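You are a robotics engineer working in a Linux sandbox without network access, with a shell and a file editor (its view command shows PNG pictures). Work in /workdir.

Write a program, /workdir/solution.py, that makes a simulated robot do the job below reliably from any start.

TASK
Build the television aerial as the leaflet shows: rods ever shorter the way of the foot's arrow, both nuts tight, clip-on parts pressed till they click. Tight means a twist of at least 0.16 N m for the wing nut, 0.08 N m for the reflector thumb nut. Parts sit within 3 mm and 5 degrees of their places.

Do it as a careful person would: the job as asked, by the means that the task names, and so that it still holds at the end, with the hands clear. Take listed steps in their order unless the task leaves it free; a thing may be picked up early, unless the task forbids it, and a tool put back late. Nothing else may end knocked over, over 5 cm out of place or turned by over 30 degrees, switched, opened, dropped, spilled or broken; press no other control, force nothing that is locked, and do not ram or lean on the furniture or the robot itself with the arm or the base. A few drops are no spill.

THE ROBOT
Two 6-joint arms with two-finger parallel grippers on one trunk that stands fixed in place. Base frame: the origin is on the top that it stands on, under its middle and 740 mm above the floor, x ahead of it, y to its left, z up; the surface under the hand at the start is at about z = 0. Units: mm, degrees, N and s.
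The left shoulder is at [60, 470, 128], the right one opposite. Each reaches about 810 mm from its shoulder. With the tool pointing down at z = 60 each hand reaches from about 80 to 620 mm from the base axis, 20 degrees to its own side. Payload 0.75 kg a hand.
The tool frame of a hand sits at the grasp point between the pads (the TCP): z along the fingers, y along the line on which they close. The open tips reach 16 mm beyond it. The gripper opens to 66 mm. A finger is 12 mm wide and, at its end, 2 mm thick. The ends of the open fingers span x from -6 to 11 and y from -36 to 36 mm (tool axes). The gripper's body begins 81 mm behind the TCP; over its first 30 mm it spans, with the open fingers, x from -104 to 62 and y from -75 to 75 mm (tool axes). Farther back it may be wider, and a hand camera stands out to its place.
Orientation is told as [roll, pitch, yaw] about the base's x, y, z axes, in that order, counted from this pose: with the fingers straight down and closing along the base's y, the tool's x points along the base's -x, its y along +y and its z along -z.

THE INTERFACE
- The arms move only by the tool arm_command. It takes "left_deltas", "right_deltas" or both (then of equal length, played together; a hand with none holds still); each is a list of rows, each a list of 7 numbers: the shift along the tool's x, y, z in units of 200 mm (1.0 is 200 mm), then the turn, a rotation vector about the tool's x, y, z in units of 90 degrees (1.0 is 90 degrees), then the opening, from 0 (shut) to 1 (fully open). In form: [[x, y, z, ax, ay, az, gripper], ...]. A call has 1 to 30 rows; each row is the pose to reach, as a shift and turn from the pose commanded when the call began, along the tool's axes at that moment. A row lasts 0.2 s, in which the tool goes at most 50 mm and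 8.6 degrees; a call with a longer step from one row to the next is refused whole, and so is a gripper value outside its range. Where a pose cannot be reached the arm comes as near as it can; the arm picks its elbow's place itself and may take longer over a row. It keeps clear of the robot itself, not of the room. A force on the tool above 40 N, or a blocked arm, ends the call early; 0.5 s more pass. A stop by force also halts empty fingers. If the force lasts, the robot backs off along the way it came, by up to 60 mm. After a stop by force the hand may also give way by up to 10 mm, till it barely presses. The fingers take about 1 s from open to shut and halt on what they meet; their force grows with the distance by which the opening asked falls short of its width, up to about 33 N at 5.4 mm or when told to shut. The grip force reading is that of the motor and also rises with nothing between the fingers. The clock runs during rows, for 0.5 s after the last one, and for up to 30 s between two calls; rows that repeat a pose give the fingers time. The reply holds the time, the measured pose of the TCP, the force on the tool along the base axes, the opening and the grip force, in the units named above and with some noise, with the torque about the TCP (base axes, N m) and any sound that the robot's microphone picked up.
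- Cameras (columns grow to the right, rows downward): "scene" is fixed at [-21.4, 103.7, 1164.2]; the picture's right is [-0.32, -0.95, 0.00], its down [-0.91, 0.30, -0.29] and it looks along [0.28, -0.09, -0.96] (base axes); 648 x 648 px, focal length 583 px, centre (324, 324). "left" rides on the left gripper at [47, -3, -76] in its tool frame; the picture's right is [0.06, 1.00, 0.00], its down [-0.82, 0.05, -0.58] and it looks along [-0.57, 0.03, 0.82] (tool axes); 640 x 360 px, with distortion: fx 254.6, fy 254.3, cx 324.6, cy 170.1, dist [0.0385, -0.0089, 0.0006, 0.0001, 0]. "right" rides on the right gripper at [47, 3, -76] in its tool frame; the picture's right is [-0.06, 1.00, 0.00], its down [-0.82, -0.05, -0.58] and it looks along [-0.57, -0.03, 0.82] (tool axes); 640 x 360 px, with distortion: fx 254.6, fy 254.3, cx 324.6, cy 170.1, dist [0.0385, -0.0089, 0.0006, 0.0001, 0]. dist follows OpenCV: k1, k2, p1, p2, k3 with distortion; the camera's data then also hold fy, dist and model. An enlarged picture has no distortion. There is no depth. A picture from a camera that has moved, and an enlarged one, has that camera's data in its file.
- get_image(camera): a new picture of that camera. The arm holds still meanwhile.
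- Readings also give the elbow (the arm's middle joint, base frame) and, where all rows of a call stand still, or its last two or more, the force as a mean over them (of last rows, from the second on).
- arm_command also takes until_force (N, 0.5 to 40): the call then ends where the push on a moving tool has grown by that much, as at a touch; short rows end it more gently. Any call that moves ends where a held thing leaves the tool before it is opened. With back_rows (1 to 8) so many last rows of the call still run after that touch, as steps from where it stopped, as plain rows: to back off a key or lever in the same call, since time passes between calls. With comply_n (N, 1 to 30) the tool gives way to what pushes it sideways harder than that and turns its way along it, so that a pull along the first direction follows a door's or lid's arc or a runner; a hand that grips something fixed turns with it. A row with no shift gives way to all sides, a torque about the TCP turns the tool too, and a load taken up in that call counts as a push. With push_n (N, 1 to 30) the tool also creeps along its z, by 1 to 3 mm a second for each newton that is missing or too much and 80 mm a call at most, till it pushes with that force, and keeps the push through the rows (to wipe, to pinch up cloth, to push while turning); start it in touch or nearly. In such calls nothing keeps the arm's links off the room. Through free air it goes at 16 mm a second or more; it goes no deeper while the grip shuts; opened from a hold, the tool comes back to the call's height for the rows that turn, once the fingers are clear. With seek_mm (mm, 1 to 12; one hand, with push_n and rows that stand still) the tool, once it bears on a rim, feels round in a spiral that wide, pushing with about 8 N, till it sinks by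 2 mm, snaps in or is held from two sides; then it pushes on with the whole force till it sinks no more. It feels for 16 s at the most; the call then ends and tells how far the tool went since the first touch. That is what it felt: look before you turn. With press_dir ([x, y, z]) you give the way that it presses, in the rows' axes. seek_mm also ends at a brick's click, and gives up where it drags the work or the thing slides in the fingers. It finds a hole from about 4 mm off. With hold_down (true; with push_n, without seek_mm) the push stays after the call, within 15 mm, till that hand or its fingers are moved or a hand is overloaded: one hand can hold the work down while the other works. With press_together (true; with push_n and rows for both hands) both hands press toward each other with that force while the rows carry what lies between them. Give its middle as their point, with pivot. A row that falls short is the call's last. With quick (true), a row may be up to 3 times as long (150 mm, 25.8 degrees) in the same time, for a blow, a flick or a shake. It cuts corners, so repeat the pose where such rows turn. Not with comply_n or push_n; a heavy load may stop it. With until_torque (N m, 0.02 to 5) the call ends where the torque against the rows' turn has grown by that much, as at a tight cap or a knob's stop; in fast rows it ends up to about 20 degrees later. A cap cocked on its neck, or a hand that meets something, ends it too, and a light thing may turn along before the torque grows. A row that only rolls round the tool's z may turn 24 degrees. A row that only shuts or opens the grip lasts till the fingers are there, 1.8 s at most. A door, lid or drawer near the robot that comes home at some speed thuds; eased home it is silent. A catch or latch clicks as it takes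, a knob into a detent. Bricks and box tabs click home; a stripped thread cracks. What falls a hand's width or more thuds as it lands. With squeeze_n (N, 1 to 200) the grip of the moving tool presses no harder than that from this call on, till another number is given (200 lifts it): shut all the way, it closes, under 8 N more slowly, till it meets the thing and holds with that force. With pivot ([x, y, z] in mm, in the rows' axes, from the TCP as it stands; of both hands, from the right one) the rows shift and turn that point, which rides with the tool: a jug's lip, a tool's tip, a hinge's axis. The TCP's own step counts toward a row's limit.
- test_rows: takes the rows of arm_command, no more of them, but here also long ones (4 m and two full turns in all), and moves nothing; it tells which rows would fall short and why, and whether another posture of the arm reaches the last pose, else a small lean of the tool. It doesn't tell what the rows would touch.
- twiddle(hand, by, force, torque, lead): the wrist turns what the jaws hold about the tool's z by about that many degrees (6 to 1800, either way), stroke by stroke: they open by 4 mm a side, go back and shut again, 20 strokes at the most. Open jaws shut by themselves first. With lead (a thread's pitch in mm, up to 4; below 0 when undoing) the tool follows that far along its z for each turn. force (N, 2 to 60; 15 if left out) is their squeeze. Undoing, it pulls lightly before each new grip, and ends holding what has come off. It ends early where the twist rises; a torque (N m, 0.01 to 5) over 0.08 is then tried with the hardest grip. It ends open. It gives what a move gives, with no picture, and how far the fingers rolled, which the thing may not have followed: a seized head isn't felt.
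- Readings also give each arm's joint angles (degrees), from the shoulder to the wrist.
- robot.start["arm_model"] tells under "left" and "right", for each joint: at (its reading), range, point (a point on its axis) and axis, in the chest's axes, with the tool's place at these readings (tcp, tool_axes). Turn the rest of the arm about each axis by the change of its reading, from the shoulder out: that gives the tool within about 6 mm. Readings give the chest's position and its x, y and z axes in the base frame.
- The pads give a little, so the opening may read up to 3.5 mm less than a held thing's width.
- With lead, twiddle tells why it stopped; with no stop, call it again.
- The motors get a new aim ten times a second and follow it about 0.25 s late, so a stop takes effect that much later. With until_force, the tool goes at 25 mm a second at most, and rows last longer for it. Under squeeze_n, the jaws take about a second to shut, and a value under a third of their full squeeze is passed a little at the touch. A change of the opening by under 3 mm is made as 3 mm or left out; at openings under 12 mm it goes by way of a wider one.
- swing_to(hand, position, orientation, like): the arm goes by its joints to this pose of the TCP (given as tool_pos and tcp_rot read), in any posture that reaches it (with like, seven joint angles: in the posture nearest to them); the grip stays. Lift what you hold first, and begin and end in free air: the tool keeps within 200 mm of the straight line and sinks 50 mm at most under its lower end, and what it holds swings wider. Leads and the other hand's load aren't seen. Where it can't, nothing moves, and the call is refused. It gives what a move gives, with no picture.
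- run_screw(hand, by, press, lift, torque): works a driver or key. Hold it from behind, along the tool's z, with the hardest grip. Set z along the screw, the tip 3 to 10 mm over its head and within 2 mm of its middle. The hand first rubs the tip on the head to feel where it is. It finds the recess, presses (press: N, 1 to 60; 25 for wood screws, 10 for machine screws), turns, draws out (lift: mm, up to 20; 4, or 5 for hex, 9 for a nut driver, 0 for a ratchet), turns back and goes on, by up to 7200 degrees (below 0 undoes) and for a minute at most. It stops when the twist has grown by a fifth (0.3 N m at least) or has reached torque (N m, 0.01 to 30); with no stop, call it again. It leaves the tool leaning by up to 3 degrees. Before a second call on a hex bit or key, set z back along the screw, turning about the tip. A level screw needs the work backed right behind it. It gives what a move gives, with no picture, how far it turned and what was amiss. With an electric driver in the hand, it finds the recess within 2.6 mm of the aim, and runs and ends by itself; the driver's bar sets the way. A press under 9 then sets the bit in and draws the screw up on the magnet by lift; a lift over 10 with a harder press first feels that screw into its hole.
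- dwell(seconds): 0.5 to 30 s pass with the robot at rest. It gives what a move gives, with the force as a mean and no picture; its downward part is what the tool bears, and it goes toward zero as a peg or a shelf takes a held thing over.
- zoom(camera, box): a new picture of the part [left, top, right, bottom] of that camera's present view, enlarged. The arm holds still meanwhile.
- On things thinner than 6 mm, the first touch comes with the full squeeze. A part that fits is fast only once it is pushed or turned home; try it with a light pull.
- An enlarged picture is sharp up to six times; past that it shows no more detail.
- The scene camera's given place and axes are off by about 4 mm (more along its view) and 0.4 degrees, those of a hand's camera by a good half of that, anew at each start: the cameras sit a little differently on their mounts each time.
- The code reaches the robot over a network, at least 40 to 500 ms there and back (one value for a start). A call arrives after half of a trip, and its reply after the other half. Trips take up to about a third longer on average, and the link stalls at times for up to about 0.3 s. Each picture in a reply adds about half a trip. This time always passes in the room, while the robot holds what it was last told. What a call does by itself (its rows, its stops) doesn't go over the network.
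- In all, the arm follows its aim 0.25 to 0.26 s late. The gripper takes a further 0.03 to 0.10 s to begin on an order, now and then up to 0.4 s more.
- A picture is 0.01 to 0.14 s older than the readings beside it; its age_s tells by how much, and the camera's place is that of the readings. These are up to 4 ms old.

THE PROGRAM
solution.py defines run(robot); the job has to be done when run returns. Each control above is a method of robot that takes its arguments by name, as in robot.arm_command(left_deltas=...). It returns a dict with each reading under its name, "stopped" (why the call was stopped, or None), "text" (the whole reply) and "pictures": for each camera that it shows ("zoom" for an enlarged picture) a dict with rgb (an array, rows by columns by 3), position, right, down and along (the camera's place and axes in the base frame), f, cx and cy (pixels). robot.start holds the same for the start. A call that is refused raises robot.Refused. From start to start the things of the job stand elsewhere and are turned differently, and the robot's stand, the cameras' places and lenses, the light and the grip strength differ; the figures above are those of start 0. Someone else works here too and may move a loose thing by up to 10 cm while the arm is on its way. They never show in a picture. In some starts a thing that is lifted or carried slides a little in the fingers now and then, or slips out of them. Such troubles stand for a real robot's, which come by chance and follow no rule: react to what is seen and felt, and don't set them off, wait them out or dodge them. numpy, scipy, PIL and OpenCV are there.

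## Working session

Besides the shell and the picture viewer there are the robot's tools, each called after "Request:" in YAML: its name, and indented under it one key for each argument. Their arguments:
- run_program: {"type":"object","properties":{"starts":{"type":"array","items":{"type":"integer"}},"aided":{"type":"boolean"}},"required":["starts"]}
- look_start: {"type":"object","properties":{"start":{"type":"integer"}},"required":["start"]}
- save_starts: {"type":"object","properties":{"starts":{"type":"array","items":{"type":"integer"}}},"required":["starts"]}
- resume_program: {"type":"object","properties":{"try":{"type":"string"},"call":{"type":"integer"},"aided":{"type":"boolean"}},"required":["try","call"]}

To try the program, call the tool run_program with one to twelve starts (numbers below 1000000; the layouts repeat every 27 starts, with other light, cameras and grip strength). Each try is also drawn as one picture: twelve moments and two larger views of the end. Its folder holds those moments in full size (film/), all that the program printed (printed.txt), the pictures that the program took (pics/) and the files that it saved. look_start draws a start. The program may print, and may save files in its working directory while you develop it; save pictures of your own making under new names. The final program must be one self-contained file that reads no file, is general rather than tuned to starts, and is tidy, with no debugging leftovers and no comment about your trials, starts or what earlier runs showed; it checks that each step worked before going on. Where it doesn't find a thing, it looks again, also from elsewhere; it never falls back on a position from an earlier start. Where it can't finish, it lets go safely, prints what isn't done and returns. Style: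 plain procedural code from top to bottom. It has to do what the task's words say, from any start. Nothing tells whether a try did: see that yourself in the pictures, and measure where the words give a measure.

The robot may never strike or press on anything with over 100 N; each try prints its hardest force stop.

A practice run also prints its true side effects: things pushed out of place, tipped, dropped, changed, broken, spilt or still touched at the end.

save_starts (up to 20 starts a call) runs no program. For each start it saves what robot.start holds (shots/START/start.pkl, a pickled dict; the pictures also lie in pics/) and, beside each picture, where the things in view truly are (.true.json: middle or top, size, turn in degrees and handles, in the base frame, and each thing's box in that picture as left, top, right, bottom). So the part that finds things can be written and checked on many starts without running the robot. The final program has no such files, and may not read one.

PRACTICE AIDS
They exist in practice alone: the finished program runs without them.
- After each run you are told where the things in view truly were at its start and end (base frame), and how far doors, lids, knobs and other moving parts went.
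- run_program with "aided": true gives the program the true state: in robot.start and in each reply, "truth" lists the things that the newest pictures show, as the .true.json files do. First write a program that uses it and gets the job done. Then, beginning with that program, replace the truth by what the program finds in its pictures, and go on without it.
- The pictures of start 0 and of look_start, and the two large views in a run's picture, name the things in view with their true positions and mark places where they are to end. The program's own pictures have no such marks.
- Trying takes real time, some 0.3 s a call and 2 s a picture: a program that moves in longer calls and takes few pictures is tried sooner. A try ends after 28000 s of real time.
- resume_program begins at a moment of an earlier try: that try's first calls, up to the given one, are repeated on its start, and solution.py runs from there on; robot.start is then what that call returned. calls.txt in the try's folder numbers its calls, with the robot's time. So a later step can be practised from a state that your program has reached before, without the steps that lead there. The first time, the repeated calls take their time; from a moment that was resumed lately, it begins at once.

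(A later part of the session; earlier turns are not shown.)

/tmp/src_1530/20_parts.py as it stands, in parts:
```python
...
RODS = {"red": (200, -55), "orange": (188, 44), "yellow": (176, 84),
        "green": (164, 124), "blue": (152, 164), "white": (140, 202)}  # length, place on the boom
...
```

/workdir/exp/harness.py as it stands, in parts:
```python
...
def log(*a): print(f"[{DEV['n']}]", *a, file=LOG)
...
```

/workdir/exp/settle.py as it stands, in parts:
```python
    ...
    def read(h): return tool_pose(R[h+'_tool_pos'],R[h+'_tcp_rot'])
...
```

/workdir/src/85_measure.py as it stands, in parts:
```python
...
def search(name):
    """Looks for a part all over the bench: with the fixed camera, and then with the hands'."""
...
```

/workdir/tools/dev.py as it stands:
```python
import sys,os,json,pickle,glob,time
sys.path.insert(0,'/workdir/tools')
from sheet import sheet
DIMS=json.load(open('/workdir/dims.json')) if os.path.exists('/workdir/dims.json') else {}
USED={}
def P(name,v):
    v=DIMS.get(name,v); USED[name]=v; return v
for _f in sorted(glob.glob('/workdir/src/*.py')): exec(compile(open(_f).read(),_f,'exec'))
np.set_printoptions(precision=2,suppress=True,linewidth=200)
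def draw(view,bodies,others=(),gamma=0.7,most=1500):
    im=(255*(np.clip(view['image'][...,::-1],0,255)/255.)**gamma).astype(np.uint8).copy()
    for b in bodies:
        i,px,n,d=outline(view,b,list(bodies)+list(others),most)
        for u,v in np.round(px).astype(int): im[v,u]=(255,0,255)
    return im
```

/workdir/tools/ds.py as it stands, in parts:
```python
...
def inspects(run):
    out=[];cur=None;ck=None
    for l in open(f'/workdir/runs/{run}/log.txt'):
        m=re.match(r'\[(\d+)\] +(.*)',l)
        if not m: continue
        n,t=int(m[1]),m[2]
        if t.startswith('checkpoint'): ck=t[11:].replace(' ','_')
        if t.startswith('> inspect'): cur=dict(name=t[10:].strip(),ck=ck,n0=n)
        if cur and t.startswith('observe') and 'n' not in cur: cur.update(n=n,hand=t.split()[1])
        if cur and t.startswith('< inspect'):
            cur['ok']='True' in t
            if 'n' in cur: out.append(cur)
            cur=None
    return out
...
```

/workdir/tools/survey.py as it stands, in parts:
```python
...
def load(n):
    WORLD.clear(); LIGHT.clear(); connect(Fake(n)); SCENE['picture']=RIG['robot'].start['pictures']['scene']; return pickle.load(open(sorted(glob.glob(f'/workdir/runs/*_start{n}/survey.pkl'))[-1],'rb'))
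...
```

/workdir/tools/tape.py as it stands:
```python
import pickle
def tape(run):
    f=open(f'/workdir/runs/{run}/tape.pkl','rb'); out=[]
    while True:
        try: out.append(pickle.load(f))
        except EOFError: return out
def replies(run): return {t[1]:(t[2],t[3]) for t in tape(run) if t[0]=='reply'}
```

```bash
cd /workdir; cat > /tmp/st.py <<'E'
import sys,re; sys.path.insert(0,'tools')
from replay import *
from collections import defaultdict
S=defaultdict(list)
for run in sorted(os.path.basename(r) for r in glob.glob('runs/04[346]_*')):
    try: L=open(f'runs/{run}/log.txt').read().split('\n')
    except: continue
    for i,l in enumerate(L):
        m=re.match(r'\[(\d+)\] > inspect (.*)',l)
        if not m: continue
        name=m[2]; j=i+1; sup=[]; sc=None
        while j<len(L) and '< inspect' not in L[j]:
            x=re.search(name+r':([0-9.]+)x(\d+)',L[j])
            if x: sup.append(float(x[1]))
            x=re.search(r"'score': ([0-9.]+)",L[j])
            if x: sc=float(x[1])
            j+=1
        if j<len(L) and 'True' in L[j] and sup: S[name if name not in RODS else 'rod'].append((max(sup),sc,run[2:].replace('start',''),int(m[1])))
for n,v in S.items():
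    v.sort(key=lambda x:x[0]); print(n,len(v),'p10/50',np.percentile([x[0] for x in v],[10,50]),v[:5])
E
python /tmp/st.py; python - <<'E'
import json
for n in range(20):
    t={x['name']:x for c in('scene','left','right') for x in json.load(open(f'/workdir/shots/{n}/pics/000_{c}.true.json'))['things']}
    print(n,{k.split()[-2]+k.split()[-1]:[round(a) for a in v['centre'][:2]] for k,v in t.items() if k in('boom clamp','wing nut','reflector thumb nut','aerial mast','red dust cap','balun board')})
E
```

```text
mast 44 p10/50 [0.78 0.88] [(0.75, 1.13, '4_43', 297), (0.76, 1.15, '3_19', 126), (0.76, 1.07, '6_35', 58), (0.77, 1.01, '3_1', 95), (0.77, 1.08, '3_2', 59)]
boom 37 p10/50 [0.79 0.83] [(0.74, None, '4_58', 129), (0.78, None, '3_31', 110), (0.78, None, '6_39', 110), (0.79, None, '4_43', 347), (0.79, None, '6_45', 130)]
clamp 44 p10/50 [0.87 0.92] [(0.66, 0.67, '6_63', 217), (0.84, 1.07, '4_67', 173), (0.86, 1.18, '3_19', 227), (0.86, 1.25, '3_33', 166), (0.87, 1.19, '3_44', 183)]
wing nut 90 p10/50 [0.8  0.86] [(0.7, 1.06, '4_71', 726), (0.76, 1.09, '4_67', 246), (0.76, 1.12, '6_34', 201), (0.77, 1.1, '4_71', 758), (0.77, 1.11, '4_71', 901)]
reflector 37 p10/50 [0.75 0.83] [(0.73, 1.14, '3_14', 498), (0.73, 0.94, '3_14', 525), (0.73, 1.06, '3_2', 489), (0.73, 0.97, '4_58', 435), (0.76, 1.09, '6_59', 712)]
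thumb nut 53 p10/50 [0.85 0.93] [(0.72, 1.03, '3_2', 609), (0.77, 1.18, '6_29', 576), (0.81, 1.08, '3_2', 531), (0.81, 1.17, '6_29', 611), (0.82, 1.15, '6_29', 547)]
dipole 39 p10/50 [0.65 0.73] [(0.62, 1.02, '3_40', 878), (0.63, 1.08, '3_2', 964), (0.64, 1.1, '6_29', 860), (0.65, 1.13, '6_28', 744), (0.65, 1.08, '6_37', 770)]
balun 33 p10/50 [0.74 0.8 ] [(0.71, 0.99, '3_2', 1018), (0.71, 0.98, '4_71', 1531), (0.72, 0.74, '3_14', 916), (0.74, 1.12, '6_63', 906), (0.76, 1.02, '6_29', 914)]
lid 43 p10/50 [0.87 0.94] [(0.84, 1.21, '3_2', 1064), (0.86, 1.29, '4_30', 1014), (0.86, 1.24, '4_38', 958), (0.86, 1.23, '4_60', 829), (0.87, 1.24, '6_29', 980)]
cap 37 p10/50 [0.75 0.79] [(0.72, 1.14, '4_71', 1624), (0.72, 1.16, '6_39', 878), (0.75, 1.16, '3_19', 992), (0.75, 1.16, '4_58', 938), (0.75, 1.12, '6_98', 1090)]
rod 290 p10/50 [0.75 0.83] [(0.63, 0.95, '4_58', 1083), (0.64, 1.03, '4_58', 1177), (0.68, 0.89, '3_40', 1298), (0.69, 0.84, '3_40', 1372), (0.69, 0.92, '4_60', 1284)]
0 {'boomclamp': [158, -344], 'balunboard': [400, 285], 'aerialmast': [151, 312], 'wingnut': [229, -373], 'thumbnut': [177, -306], 'dustcap': [469, 307]}
1 {'boomclamp': [113, -293], 'balunboard': [400, 285], 'aerialmast': [168, 307], 'wingnut': [213, -397], 'thumbnut': [273, -269]}
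2 {'boomclamp': [94, -282], 'balunboard': [448, 264], 'aerialmast': [146, 306], 'wingnut': [261, -278], 'thumbnut': [157, -326], 'dustcap': [265, 255]}
3 {'boomclamp': [266, -428], 'balunboard': [380, 265], 'aerialmast': [180, 304], 'wingnut': [503, -283], 'thumbnut': [219, -351], 'dustcap': [498, 354]}
4 {'boomclamp': [123, -227], 'balunboard': [520, 350], 'aerialmast': [143, 318], 'wingnut': [183, -364], 'thumbnut': [174, -299], 'dustcap': [481, 298]}
5 {'boomclamp': [81, -340], 'balunboard': [408, 170], 'aerialmast': [194, 261], 'wingnut': [237, -383], 'thumbnut': [177, -370], 'dustcap': [486, 181]}
6 {'boomclamp': [260, -323], 'balunboard': [405, 168], 'aerialmast': [132, 197], 'wingnut': [175, -372], 'thumbnut': [217, -384], 'dustcap': [519, 270]}
7 {'boomclamp': [135, -308], 'balunboard': [415, 175], 'aerialmast': [202, 292], 'wingnut': [249, -374], 'thumbnut': [194, -372]}
8 {'boomclamp': [229, -194], 'balunboard': [370, 278], 'aerialmast': [151, 304], 'wingnut': [237, -303], 'thumbnut': [198, -460]}
9 {'boomclamp': [193, -529], 'balunboard': [523, 182], 'aerialmast': [205, 271], 'wingnut': [256, -374], 'thumbnut': [508, -378], 'dustcap': [319, 396]}
10 {'boomclamp': [231, -434], 'balunboard': [271, 244], 'aerialmast': [174, 341], 'wingnut': [251, -342], 'thumbnut': [232, -376]}
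11 {'balunboard': [474, 65], 'aerialmast': [182, 143], 'wingnut': [213, -593], 'thumbnut': [285, -561], 'dustcap': [452, 296]}
12 {'boomclamp': [246, -429], 'balunboard': [412, 265], 'aerialmast': [121, 264], 'wingnut': [259, -257], 'thumbnut': [181, -333], 'dustcap': [526, 329]}
13 {'boomclamp': [163, -235], 'balunboard': [445, 491], 'aerialmast': [139, 282], 'wingnut': [193, -387], 'thumbnut': [264, -337], 'dustcap': [491, 270]}
14 {'boomclamp': [220, -527], 'balunboard': [519, 187], 'aerialmast': [149, 237], 'wingnut': [266, -479], 'thumbnut': [187, -424], 'dustcap': [415, 152]}
15 {'boomclamp': [60, -183], 'balunboard': [400, 285], 'aerialmast': [206, 335], 'wingnut': [199, -252], 'thumbnut': [173, -388], 'dustcap': [521, 393]}
16 {'boomclamp': [141, -318], 'balunboard': [523, 374], 'aerialmast': [127, 295], 'wingnut': [238, -410], 'thumbnut': [186, -401], 'dustcap': [498, 320]}
17 {'boomclamp': [91, -182], 'balunboard': [428, 291], 'aerialmast': [177, 280], 'wingnut': [180, -366], 'thumbnut': [217, -246], 'dustcap': [478, 274]}
18 {'boomclamp': [250, -340], 'balunboard': [383, 194], 'aerialmast': [139, 184], 'wingnut': [171, -373], 'thumbnut': [224, -519], 'dustcap': [435, 205]}
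19 {'boomclamp': [128, -186], 'balunboard': [436, 251], 'aerialmast': [151, 288], 'wingnut': [225, -250], 'thumbnut': [247, -409], 'dustcap': [488, 285]}
```

```bash
cd /workdir; W=210 tools/lg.sh 046_start98 330 620 | grep -v "settle\|recognise" | head -120; cat src/89_fasten.py
```

```text
[331] observe Q0.70 69/69/70/68 left d[ 0.98 0.53 -0.18]/0.2 right d[-0.16 -0.13 -0.44]/0.3 foot:0.70x973 boom:0.78x1591 mast:0.66x1141 clamp:0.86x954 moved [ 0.59 -0.51 -0.03]/0.4
[331] observe Q0.70 left d[0.09 0.09 0.01]/0.0 right d[0.08 0.12 0.01]/0.0 foot:0.70x970 boom:0.78x1591 mast:0.66x1141 clamp:0.86x954 moved [0.09 0.11 0.01]/0.1
[331] SEAT clamp False [ 1.15 -0.14 -0.02] [ 0.12 -0.17 0.13] 0.86
[331] checkpoint clamp
[331] > do_step wing nut 0
[331] > inspect wing nut
[337] observe Q0.92 right d[-0.52 2.24 -0.71]/0.8 wing nut:0.92x540 moved [-0.95 1.2 -0.24]/2.2
[337] observe Q0.91 right d[-0.23 -0.14 -0.74]/0.1 wing nut:0.91x540 moved [-0.46 -0.03 -0. ]/0.1
[337] < inspect True
[338] > plan wing nut True
[364] < plan leg(right w35.5/48 at [ 183. -354. 15.] lean 14 up 0.0 out 40 q15 -> right w35.5/48 at [200. 8. 15.] lean 11 up 0.0 out 40 q28 last False)
[364] > pick_up wing nut right w35.5/48 at [ 183. -354. 15.] lean 14 up 0.0 out 40 q15
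[368] observe Q0.88 right d[ 0.7 0.21 -1.47]/0.3 wing nut:0.88x546 moved [ 2.27 -0.26 -0.11]/2.6
[376] observe Q0.79 right d[ 0.04 0.03 -0.01]/0.2 wing nut:0.79x494 
[376] grip [-0.66 -0.32 -0.38] [-3.06 3.62 7.05] width 34.0
[376] > put_down right right w35.5/48 at [200. 8. 15.] lean 11 up 0.0 out 40 q28
[378] ! arm_command {'stopped': 'stopped in row 14 (right hand): the held thing left the tool; the commanded pose is now the measured one', 'heard': 'thud', 'stopped in row 14 (right hand)': 'the held thing lef
[378] < put_down TROUBLE the right arm was stopped: stopped in row 14 (right hand): the held thing left the tool; the commanded pose is now the measured one
[378] < do_step TROUBLE the right arm was stopped: stopped in row 14 (right hand): the held thing left the tool; the commanded pose is now the measured one
[378] FAILED wing nut the right arm was stopped: stopped in row 14 (right hand): the held thing left the tool; the commanded pose is now the measured one
[378] checkpoint fail2
[378] > let_go right 47.5
[380] > do_step wing nut 1
[380] > take_stock
[394] AERIAL moved [0.4 0.6] 0.31
[394] > inspect wing nut
[399] observe Q0.90 right d[-0.38 -0.61 0.22]/0.3 wing nut:0.90x446 moved [-0.24 0.54 0.23]/8.6
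[399] observe Q0.91 right d[-0.01 0.01 0.01]/0.0 wing nut:0.91x434 moved [-0.2 0.04 0.36]/1.4
[399] < inspect True
[399] > plan wing nut True
[402] < plan leg(right w35.5/44 at [ 236. -154. 16.] lean 24 up -0.1 out 40 q8 -> right w35.5/48 at [200. 0. 8.] lean 50 up 1.0 out 40 q16 last False)
[402] > pick_up wing nut right w35.5/44 at [ 236. -154. 16.] lean 24 up -0.1 out 40 q8
[407] observe Q0.83 right d[-0.4 -0.32 -0.77]/0.3 wing nut:0.83x472 moved [ 0.45 0.12 -1.25]/5.2
[415] observe Q0.87 right d[-0.49 0.11 0. ]/0.2 wing nut:0.87x444 
[415] grip [ 0.27 0.54 -0.04] [-3.5 -0.71 7.22] width 33.6
[415] > put_down right right w35.5/48 at [200. 0. 8.] lean 50 up 1.0 out 40 q16
[419] > let_go right 47.5
[421] > inspect wing nut
[429] observe Q0.86 left d[-1.74 -0.07 -0.4 ]/0.2 wing nut:0.86x556 moved [-0.29 -0.09 0.03]/4.6
[429] observe Q0.87 left d[ 0. -0. 0.]/0.0 wing nut:0.87x556 moved [ 0. 0. -0.02]/0.3
[429] < inspect True
[430] > plan wing nut True
[431] < plan leg(left w13.8/26 at [200. -0. 8.] lean 0 up 1.0 out 40 q35 -> left w13.8/26 at [364. 36. 136.] lean 1 up 1.0 out 1 q24 last True)
[431] > pick_up wing nut left w13.8/26 at [200. -0. 8.] lean 0 up 1.0 out 40 q35
[435] observe Q0.90 left d[-1.24 -0.06 -0.66]/0.2 wing nut:0.90x580 moved [0.14 0.17 0.06]/0.4
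[442] observe Q0.97 left d[0.11 0.07 1.27]/0.0 wing nut:0.97x418 
[442] grip [-0.23 0.18 1.57] [-0.41 -0.27 0.28] width 12.8
[448] > lower_into_place left -60 6.25
[452] observe Q0.76 left d[-1.45 -0.08 0.72]/0.3 right d[-2.54 -0.64 2.96]/0.8 foot:0.81x1042 boom:0.75x1254 mast:0.65x976 clamp:0.88x1056 wing nut:0.91x522 
[452] grip [-0.47 0.06 1.94] [ 0.02 -0.55 0.07] width 12.8
[454] offset wing nut [0.31 0.61 4.97] [ 0.71 -0.03 -0.26]
[458] observe Q0.77 left d[ 1. -0.47 -0.68]/0.2 right d[ 1.45 -0.51 -0.96]/0.3 foot:0.74x976 boom:0.82x1134 mast:0.77x873 clamp:0.86x904 wing nut:0.93x632 
[458] grip [-0.35 0.1 1.77] [ 0.23 0.02 -0.4 ] width 12.8
[458] offset wing nut [-0. 0.63 5.07] [0.6 0.47 0.12]
[458] offset wing nut [-0. 0.63 5.07] [0.6 0.47 0.12]
[458] > let_go left 25.8
[464] observe Q0.77 left d[-0.33 0.35 0.39]/0.1 right d[ 0.22 -0.02 0.61]/0.1 foot:0.74x1398 boom:0.80x1345 mast:0.78x1134 clamp:0.84x1016 wing nut:0.84x1154 moved [ 0.17 -0.65 0.39]/0.6
[464] observe Q0.77 left d[ 0.02 -0.01 0.02]/0.0 right d[ 0.06 -0.06 0.02]/0.0 foot:0.74x1399 boom:0.80x1344 mast:0.79x1131 clamp:0.84x1016 wing nut:0.84x1154 moved [ 0.01 -0.03 0.03]/0.0
[464] SEAT wing nut False [0.45 0.26 5.15] [ 0.39 0.64 -60.13] 0.84
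[464] > turn_nut wing nut 3600 180 45 200 0.36
[464] > reach_part wing nut 180
[478] observe Q0.78 left d[0.88 0.75 0.33]/0.5 right d[-1.27 0.66 2.43]/0.6 foot:0.85x1139 boom:0.77x1264 mast:0.79x1046 clamp:0.85x1004 wing nut:0.86x958 
[483] < reach_part left
[523] twist 0.05 0.05 0.05 0.06 0.04 0.04 0.04 0.03 0.02 0.08 0.02 0.01 0.03 0.04 0.04 0.05 0.04 0.03 0.05 0.06 pad [363.5 36.4 137.6] 12.6
[541] twist 0.07 0.03 0.04 0.01 0.03 0.04 0.02 0.09 pad [363.1 35.4 136.2]
[541] > let_go left 46
[543] < turn_nut 0.08
[547] observe Q0.77 62/77 left d[-0.2 0.73 0.28]/0.2 right d[ 0.13 -0.16 -0.22]/0.1 foot:0.83x1187 boom:0.79x1360 mast:0.76x1047 clamp:0.86x996 wing nut:0.86x1148 moved [ 0.27 0. -0.02]/22.9
[547] observe Q0.77 left d[ 0.03 0.09 -0.01]/0.0 right d[0.02 0.06 0.02]/0.0 foot:0.83x1186 boom:0.80x1360 mast:0.76x1047 clamp:0.85x996 wing nut:0.86x1148 moved [0.03 0.08 0. ]/0.0
[547] SEAT wing nut False [ 0.62 -0.07 2.35] [ 0.04 0.45 -37.73] 0.86
[547] < do_step TROUBLE the wing nut is not tight
[547] FAILED wing nut the wing nut is not tight
[547] checkpoint fail3
[547] > do_step wing nut 2
[547] > take_stock
[561] AERIAL moved [1. 0.6] 0.34
[561] > turn_nut wing nut 3600 180 45 200 0.36
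[561] > reach_part wing nut 180
[570] observe Q0.79 left d[1.46 1.57 1.02]/0.5 right d[ 1.41 -0.87 2.86]/0.8 foot:0.79x1253 boom:0.81x1143 mast:0.79x970 clamp:0.81x1000 wing nut:0.87x1112 
[571] < reach_part left
[611] twist 0.05 0.08 0.05 0.05 0.04 0.06 0.04 0.07 0.04 0.07 0.07 0.03 -0.01 0.05 0.07 0.06 0.03 0.05 0.04 0.05 pad [365. 35.9 138.4] 12.2


# ---------------------------------------------------------------- pressing home and screwing down

CLICKING = ("mast", "dipole", "lid", "cap", *RODS)
NUTS = {"wing nut": 0.8, "thumb nut": 0.7}   # the pitch of each one's thread
# For turning a nut or pushing on a part: how high over its place the fingertips start, and how far apart they are.
TOUCHES = {"wing nut": (3.5, 46), "thumb nut": (6.5, 23), "mast": (101, 24), "boom": (4, 56), "dipole": (12, 4),
           "lid": (8, 26), "cap": (23, 4), **{colour: (18, 4) for colour in RODS}}


def bearing(hand, newtons):
    """What to add to the joints' command so that the fingertips bear straight down with that force."""
    poses = pose_for(hand, ARM[hand]["q"] + np.vstack([np.zeros(6), np.eye(6)]))
    heights = poses[:, 2] @ np.r_[PAD, 1]
    return newtons * (heights[0] - heights[1:]) * np.degrees(np.degrees(0.001)) / STIFFNESS


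def clicks_due(name):
    """How many clicks are still to come in this step: its part's own, and one for each part that has popped off."""
    return (name in CLICKING) + RIG["heard"].count("pop") - RIG["heard"].count("snap")


def press(hand, name):
    """Bears down ever harder till there is a click, and eases off to a light touch, lest the part be pulled off again.

    With the part in the fingers it stops short of the force limit, and of pushing them down along the part."""
    arm, due, top = ARM[hand], clicks_due(name), pad_point(hand)[2]
    touching = command_for(hand, arm["q"], np.tanh(30 * bearing(hand, 1)))
    for newtons in range(6, 31 if arm["held"] else 39, 4):
        if clicks_due(name) < due or arm["held"] and (np.linalg.norm(arm["force"]) > 29 or top - pad_point(hand)[2] > 8):
            break
        play(hand, [touching + bearing(hand, newtons + rise) for rise in (-2, 0, 0)])
    arm["goal"] = arm["q"]
    play(hand, list(np.linspace(arm["sent"], touching, 4)[1:]))


def swivelled(hand, q, degrees, point):
    """The posture with the hand rolled clockwise, in which the wrist keeps a point of the tool where it is at q."""
    rolled = q + np.eye(6)[5] * SIDE[hand] * degrees
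    at = pose_for(hand, np.vstack([q, rolled, rolled + np.eye(6)[3:5]]))[:, :3] @ np.r_[point, 1]
    rolled[3:5] += np.linalg.lstsq((at[2:] - at[1]).T, at[0] - at[1])[0]
    return rolled


def swivel(hand, degrees, point, newtons=0):
    """Rolls the hand about a point between its pads, bearing down meanwhile; shoulder and elbow stay as they are."""
    arm = ARM[hand]
    postures = [swivelled(hand, arm["goal"], angle, point) for angle in np.linspace(0, degrees, int(abs(degrees) / 16) + 2)[1:]]
    ahead, arm["goal"] = arm["sent"] - arm["goal"], postures[-1]
    commands = [q + ahead + bearing(hand, newtons) for q in postures]
    play(hand, commands + ([postures[-1] + ahead] if newtons else []), quick=True)


def touching_poses(name, stroke):
    """Hands and poses of the tool over a fitted part's place from which it can roll through the stroke, the best first."""
    height, opening = TOUCHES[name]
    place, obstacles, any_way = place_of(name), standing(name) + fixtures(), name in ROUND or opening < 10
    wings = np.degrees(rotvec(inv(place) @ WORLD[name]["T"])[2]) if name in NUTS else 90
    yaws = range(0, 360, 15) if any_way else wings + np.array([0, 180, -12, 12, 168, 192])
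    leans = [(0, 0), *itertools.product(range(4, 25 if any_way else 9, 4), range(0, 360, 30))]
    holds = np.array([pose(height * EZ, rot(rot(EZ, azimuth) @ EX, lean) @ rot(EZ, yaw) @ FINGERS_DOWN) @ pose(-PAD)
                      for lean, azimuth in leans for yaw in yaws])
    rolls = pose(PAD) @ joint_turn(2, np.linspace(0, stroke, 7)) @ pose(-PAD)
    strokes = holds[:, None] @ rolls
    slant = np.degrees(np.arccos(-holds[:, 2, 2])) + 100 * np.abs(strokes[:, :, 2, 1]).max(1)
    options = []
    for hand in HANDS:
        qs = joints_for(hand, place @ strokes)
        room = np.minimum(joint_room(qs).min(1), joint_room(joints_for(hand, drawn_back(place @ holds))))
        for i in np.flatnonzero((room > 0.5) & (np.abs(qs[:, -1, 5] - qs[:, 0, 5]) < stroke + 30)):
            options.append((slant[i] + np.maximum(12 - room[i], 0) + np.linalg.norm(pad_point(hand) - place[:3, 3]) / 15, hand, i))
    for _, hand, i in sorted(options):
        if all(hand_fits(hand, place @ T, opening, obstacles, 1.0, 3) for T in strokes[i, [0, 6, 3, 1, 5, 2, 4]]):
            yield hand, holds[i]


def reach_part(name, stroke):
    """Brings a hand's fingertips round a nut or over a part, while the other hand watches. Gives that hand, or None."""
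    height, opening = TOUCHES[name]
    for hand, hold in itertools.islice(touching_poses(name, stroke), 8):
        set_fingers(hand, min(max(opening, 23), ARM[hand]["opening"]))
        if try_travel(hand, drawn_back(place_of(name) @ hold), 100):
            aim, tool = apply(place_of(name), height * EZ), place_of(name) @ hold
            set_fingers(hand, max(opening, 23))
            ARM[hand]["among"] = opening
            coming = finger_bodies(tool, FULL_WIDTH) + [body_at(tool, TURNING_PALM)]
            station(OTHER[hand], aim, [WORLD[name], WORLD[STEPS[name][0]]], coming)
            observe(close_views(aim), search=4)
            set_fingers(hand, opening)
            settle(hand, place_of(name) @ hold, (2, 2, 1.5) if name in NUTS else (1.3, 1.3, 3))
            return hand
    return None


def seat_height(name):
    return WORLD[name]["seat"][2, 3] - STEPS[name][1][2]


def turn_nut(name, degrees, stroke, pace, squeeze, firm):
    """Turns a nut stroke by stroke, by so many degrees or till the twist has been firm in two grips out of three.

    Gives the twist in N m that it has borne in two of the last grips."""
    hand, point, angle, peaks = reach_part(name, stroke), PAD - 4 * EZ, 0, [0, 0, 0]
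    if hand is None:
        raise Trouble(f"no hand can turn the {name}")
    arm, body, opening = ARM[hand], WORLD[name], TOUCHES[name][1]
    while degrees > 0 and np.median(peaks[-3:]) < firm:
        set_fingers(hand, opening, squeeze_n=200)
        if angle > stroke - 24:
            swivel(hand, -angle, point)
            angle = 0
        if np.abs(settle(hand, pose_for(hand, arm["goal"]), (2.5, 2.5, 1.7))).max() > 2.8:
            break
        set_fingers(hand, 0, squeeze_n=squeeze)
        peaks.append(0)
        while angle < stroke and peaks[-1] < firm and 8 < arm["width"] < 19:
            step = min(pace if peaks[-2] < firm else 12, stroke - angle)
            swivel(hand, step, point, 4 * (seat_height(name) > STEPS[name][3] - 3))
            angle, degrees, peaks[-1] = angle + step, degrees - step, max(peaks[-1], -arm["torque"] @ arm["T"][:3, 2])
            height = max(seat_height(name) - NUTS[name] * step / 360, 0)
            body["seat"] = pose(STEPS[name][1] + height * EZ, body["seat"][:3, :3] @ rot(EZ, -step))
        if not 8 < arm["width"] < 19:
            break
    let_go(hand, opening)
    return sorted(peaks[-6:])[-2]


def best_start(name, views, starts, mm, degrees):
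    """Fits a part that is on the aerial from each of these poses on, and keeps the one that the views bear out best."""
    body, results = WORLD[name], []
    for start in starts:
        body["T"] = start
        fit(views, [body], [body], [tie(None, body, mm, degrees)], WORLD.values(), rounds=(10, 6, 4), most=120)
        results.append(dict(body))
    body.update(max(results, key=lambda result: result["support"] * min(result["seen"] / 60, 1)))


def measure_seat(name, astray):
    """Measures how a part that has been put on stands to its place; one that may be astray is sought further round it."""
    body, parent = WORLD[name], WORLD[STEPS[name][0]]
    views = close_views(apply(place_of(name), STEPS[name][3] * EZ))
    body["T"] = parent["T"] @ body["seat"]
    observe(views, name, search=4)
    seated, yaws = parent["T"] @ pose(STEPS[name][1], body["seat"][:3, :3]), range(0, 180, 15) if name == "wing nut" else [0]
    starts = [body["T"]] + [seated @ pose(height * EZ, rot(EZ, yaw)) for yaw in yaws for height in (0, 2.5, 5)]
    best_start(name, views, starts, 1.2, (2, 2, 8))
    if astray and body["support"] < 0.7:
        dice, tilt = np.random.default_rng(len(POOR_EYES)), min(12, 400 / body["shape"]["radius"])
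        starts = [body["T"]] + [seated @ pose((x, 0, 1)) for x in range(-36, 37, 2)]
        starts += [seated @ pose(dice.uniform(0, STEPS[name][3] + 2) * EZ) @ small_pose(
            dice.normal(size=6) * [3, 3, 0, tilt, tilt, 60 if name == "wing nut" else tilt]) for _ in range(60)]
        best_start(name, views, starts, 6, 15)
    body["seat"] = inv(parent["T"]) @ body["T"]
    observe(views, name)
    body["seat"] = inv(parent["T"]) @ body["T"]
    return inv(place_of(name)) @ like_before(name, body["T"], place_of(name))


def look_again_at(name):
    for hand in HANDS:
        station(hand, apply(place_of(name), STEPS[name][3] * EZ), [WORLD[name], WORLD[STEPS[name][0]]])
    return measure_seat(name, True)


def found_on_aerial(name):
    """Looks for a lost part round its place on the aerial."""
    if STEPS[name][0] not in FITTED:
        return False
    WORLD[name] = body_at(place_of(name), SHAPES[name], seat=pose(STEPS[name][1]))
    FITTED.append(name)
    try:
        look_again_at(name)
    finally:
        FITTED.remove(name)
        body = WORLD.pop(name)
    points = apply(body["T"], body["shape"]["probes"])
    if body["support"] > 0.6 and all(depth_outside(SHAPES[n], apply(inv(WORLD[n]["T"]), points)).min() > -2 for n in FITTED):
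        WORLD[name] = body
    return name in WORLD


def sits_well(name, error, highest):
    body, askew = WORLD[name], np.degrees(np.linalg.norm(rotvec(error)[:2 if STEPS[name][2] < 180 else 3]))
    return body["support"] > 0.55 and np.hypot(*error[:2, 3]) < 2.4 and error[2, 3] < highest and askew < 4 + 50 / body["shape"]["radius"]


def check_seat(name, highest):
    """Gives how high a part sits over its place. If that is too high, or it is askew or gone, it counts as loose again."""
    body, seat = WORLD[name], WORLD[name]["seat"]
    error = measure_seat(name, False)
    if not sits_well(name, error, highest):
        body["seat"] = seat
        take_stock()
        error = look_again_at(name)
    if sits_well(name, error, highest):
        return error[2, 3]
    FITTED.remove(name)
    if body["support"] <= 0.55:
        WORLD[name] = body_at(laid_down(body["T"], body["shape"], middle(body) + EZ), body["shape"])
    raise Trouble(f"the {name} does not sit in its place")


def tighten(name):
    """The thumb nut is run down in long, light strokes that lean past the reflector, and then made tight in short ones."""
    entry, height = STEPS[name][3], seat_height(name)
    if name == "wing nut":
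        tight = turn_nut(name, 3600, 180, 45, 200, 0.36) > 0.3
    else:
        if height > 0.7:
            turn_nut(name, 360 * (height + 0.3) / NUTS[name], 80, 80, 12, np.inf)
            height = check_seat(name, entry + 1)
        tight = height < 1.0 and turn_nut(name, 360, 32, 16, 200, 0.2) > 0.145
    if check_seat(name, entry + 1) > 1.0 or not tight:
        raise Trouble(f"the {name} is not tight")


def press_home(name):
    """While a click is due, pushes from above on the step's part, and then on those that may have popped off."""
    for part in [name, name] + FITTED[-2::-1] * ("pop" in RIG["heard"]):
        if clicks_due(name) > 0 and part in TOUCHES and part not in NUTS and (hand := reach_part(part, 0)):
            move(hand, shifted(pose_for(hand, ARM[hand]["goal"]), -8 * EZ), 1.5, free=False)
            press(hand, name)
            let_go(hand, TOUCHES[part][1])
            set_fingers(hand, max(TOUCHES[part][1], 23))
    if name in CLICKING and RIG["heard"].rfind("snap") <= RIG["heard"].rfind("pop"):
        FITTED.remove(name)
        raise Trouble(f"the {name} does not click")


def fit_part(name):
    stop = fetch(name, True)
    hand, entry = stop["hold"]["hand"], STEPS[name][3]
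    turn = round(np.degrees(rotvec(inv(place_of(name)) @ stop["T"])[2]) / 30) * 30
    forget_trim(hand)
    travel(hand, beside_place(hand, turn))
    check_grip(hand)
    watch(hand, turn)
    lower_into_place(hand, turn, entry - 0.75 if name in NUTS else 2.8 if name in RODS else 4.0)
    if name in CLICKING and name not in SOFT:
        press(hand, name)
    height = offset(name, turn)[2, 3] if name in NUTS else 0
    FITTED.append(name)
    WORLD[name].update(seat=pose(STEPS[name][1] + height * EZ, rot(EZ, turn if name in ("boom", "wing nut") else 0)), group="aerial")
    let_go(hand, stop["opening"])
    check_seat(name, entry + 1 if name in NUTS else 4.0 if name in CLICKING else 2.0)
```

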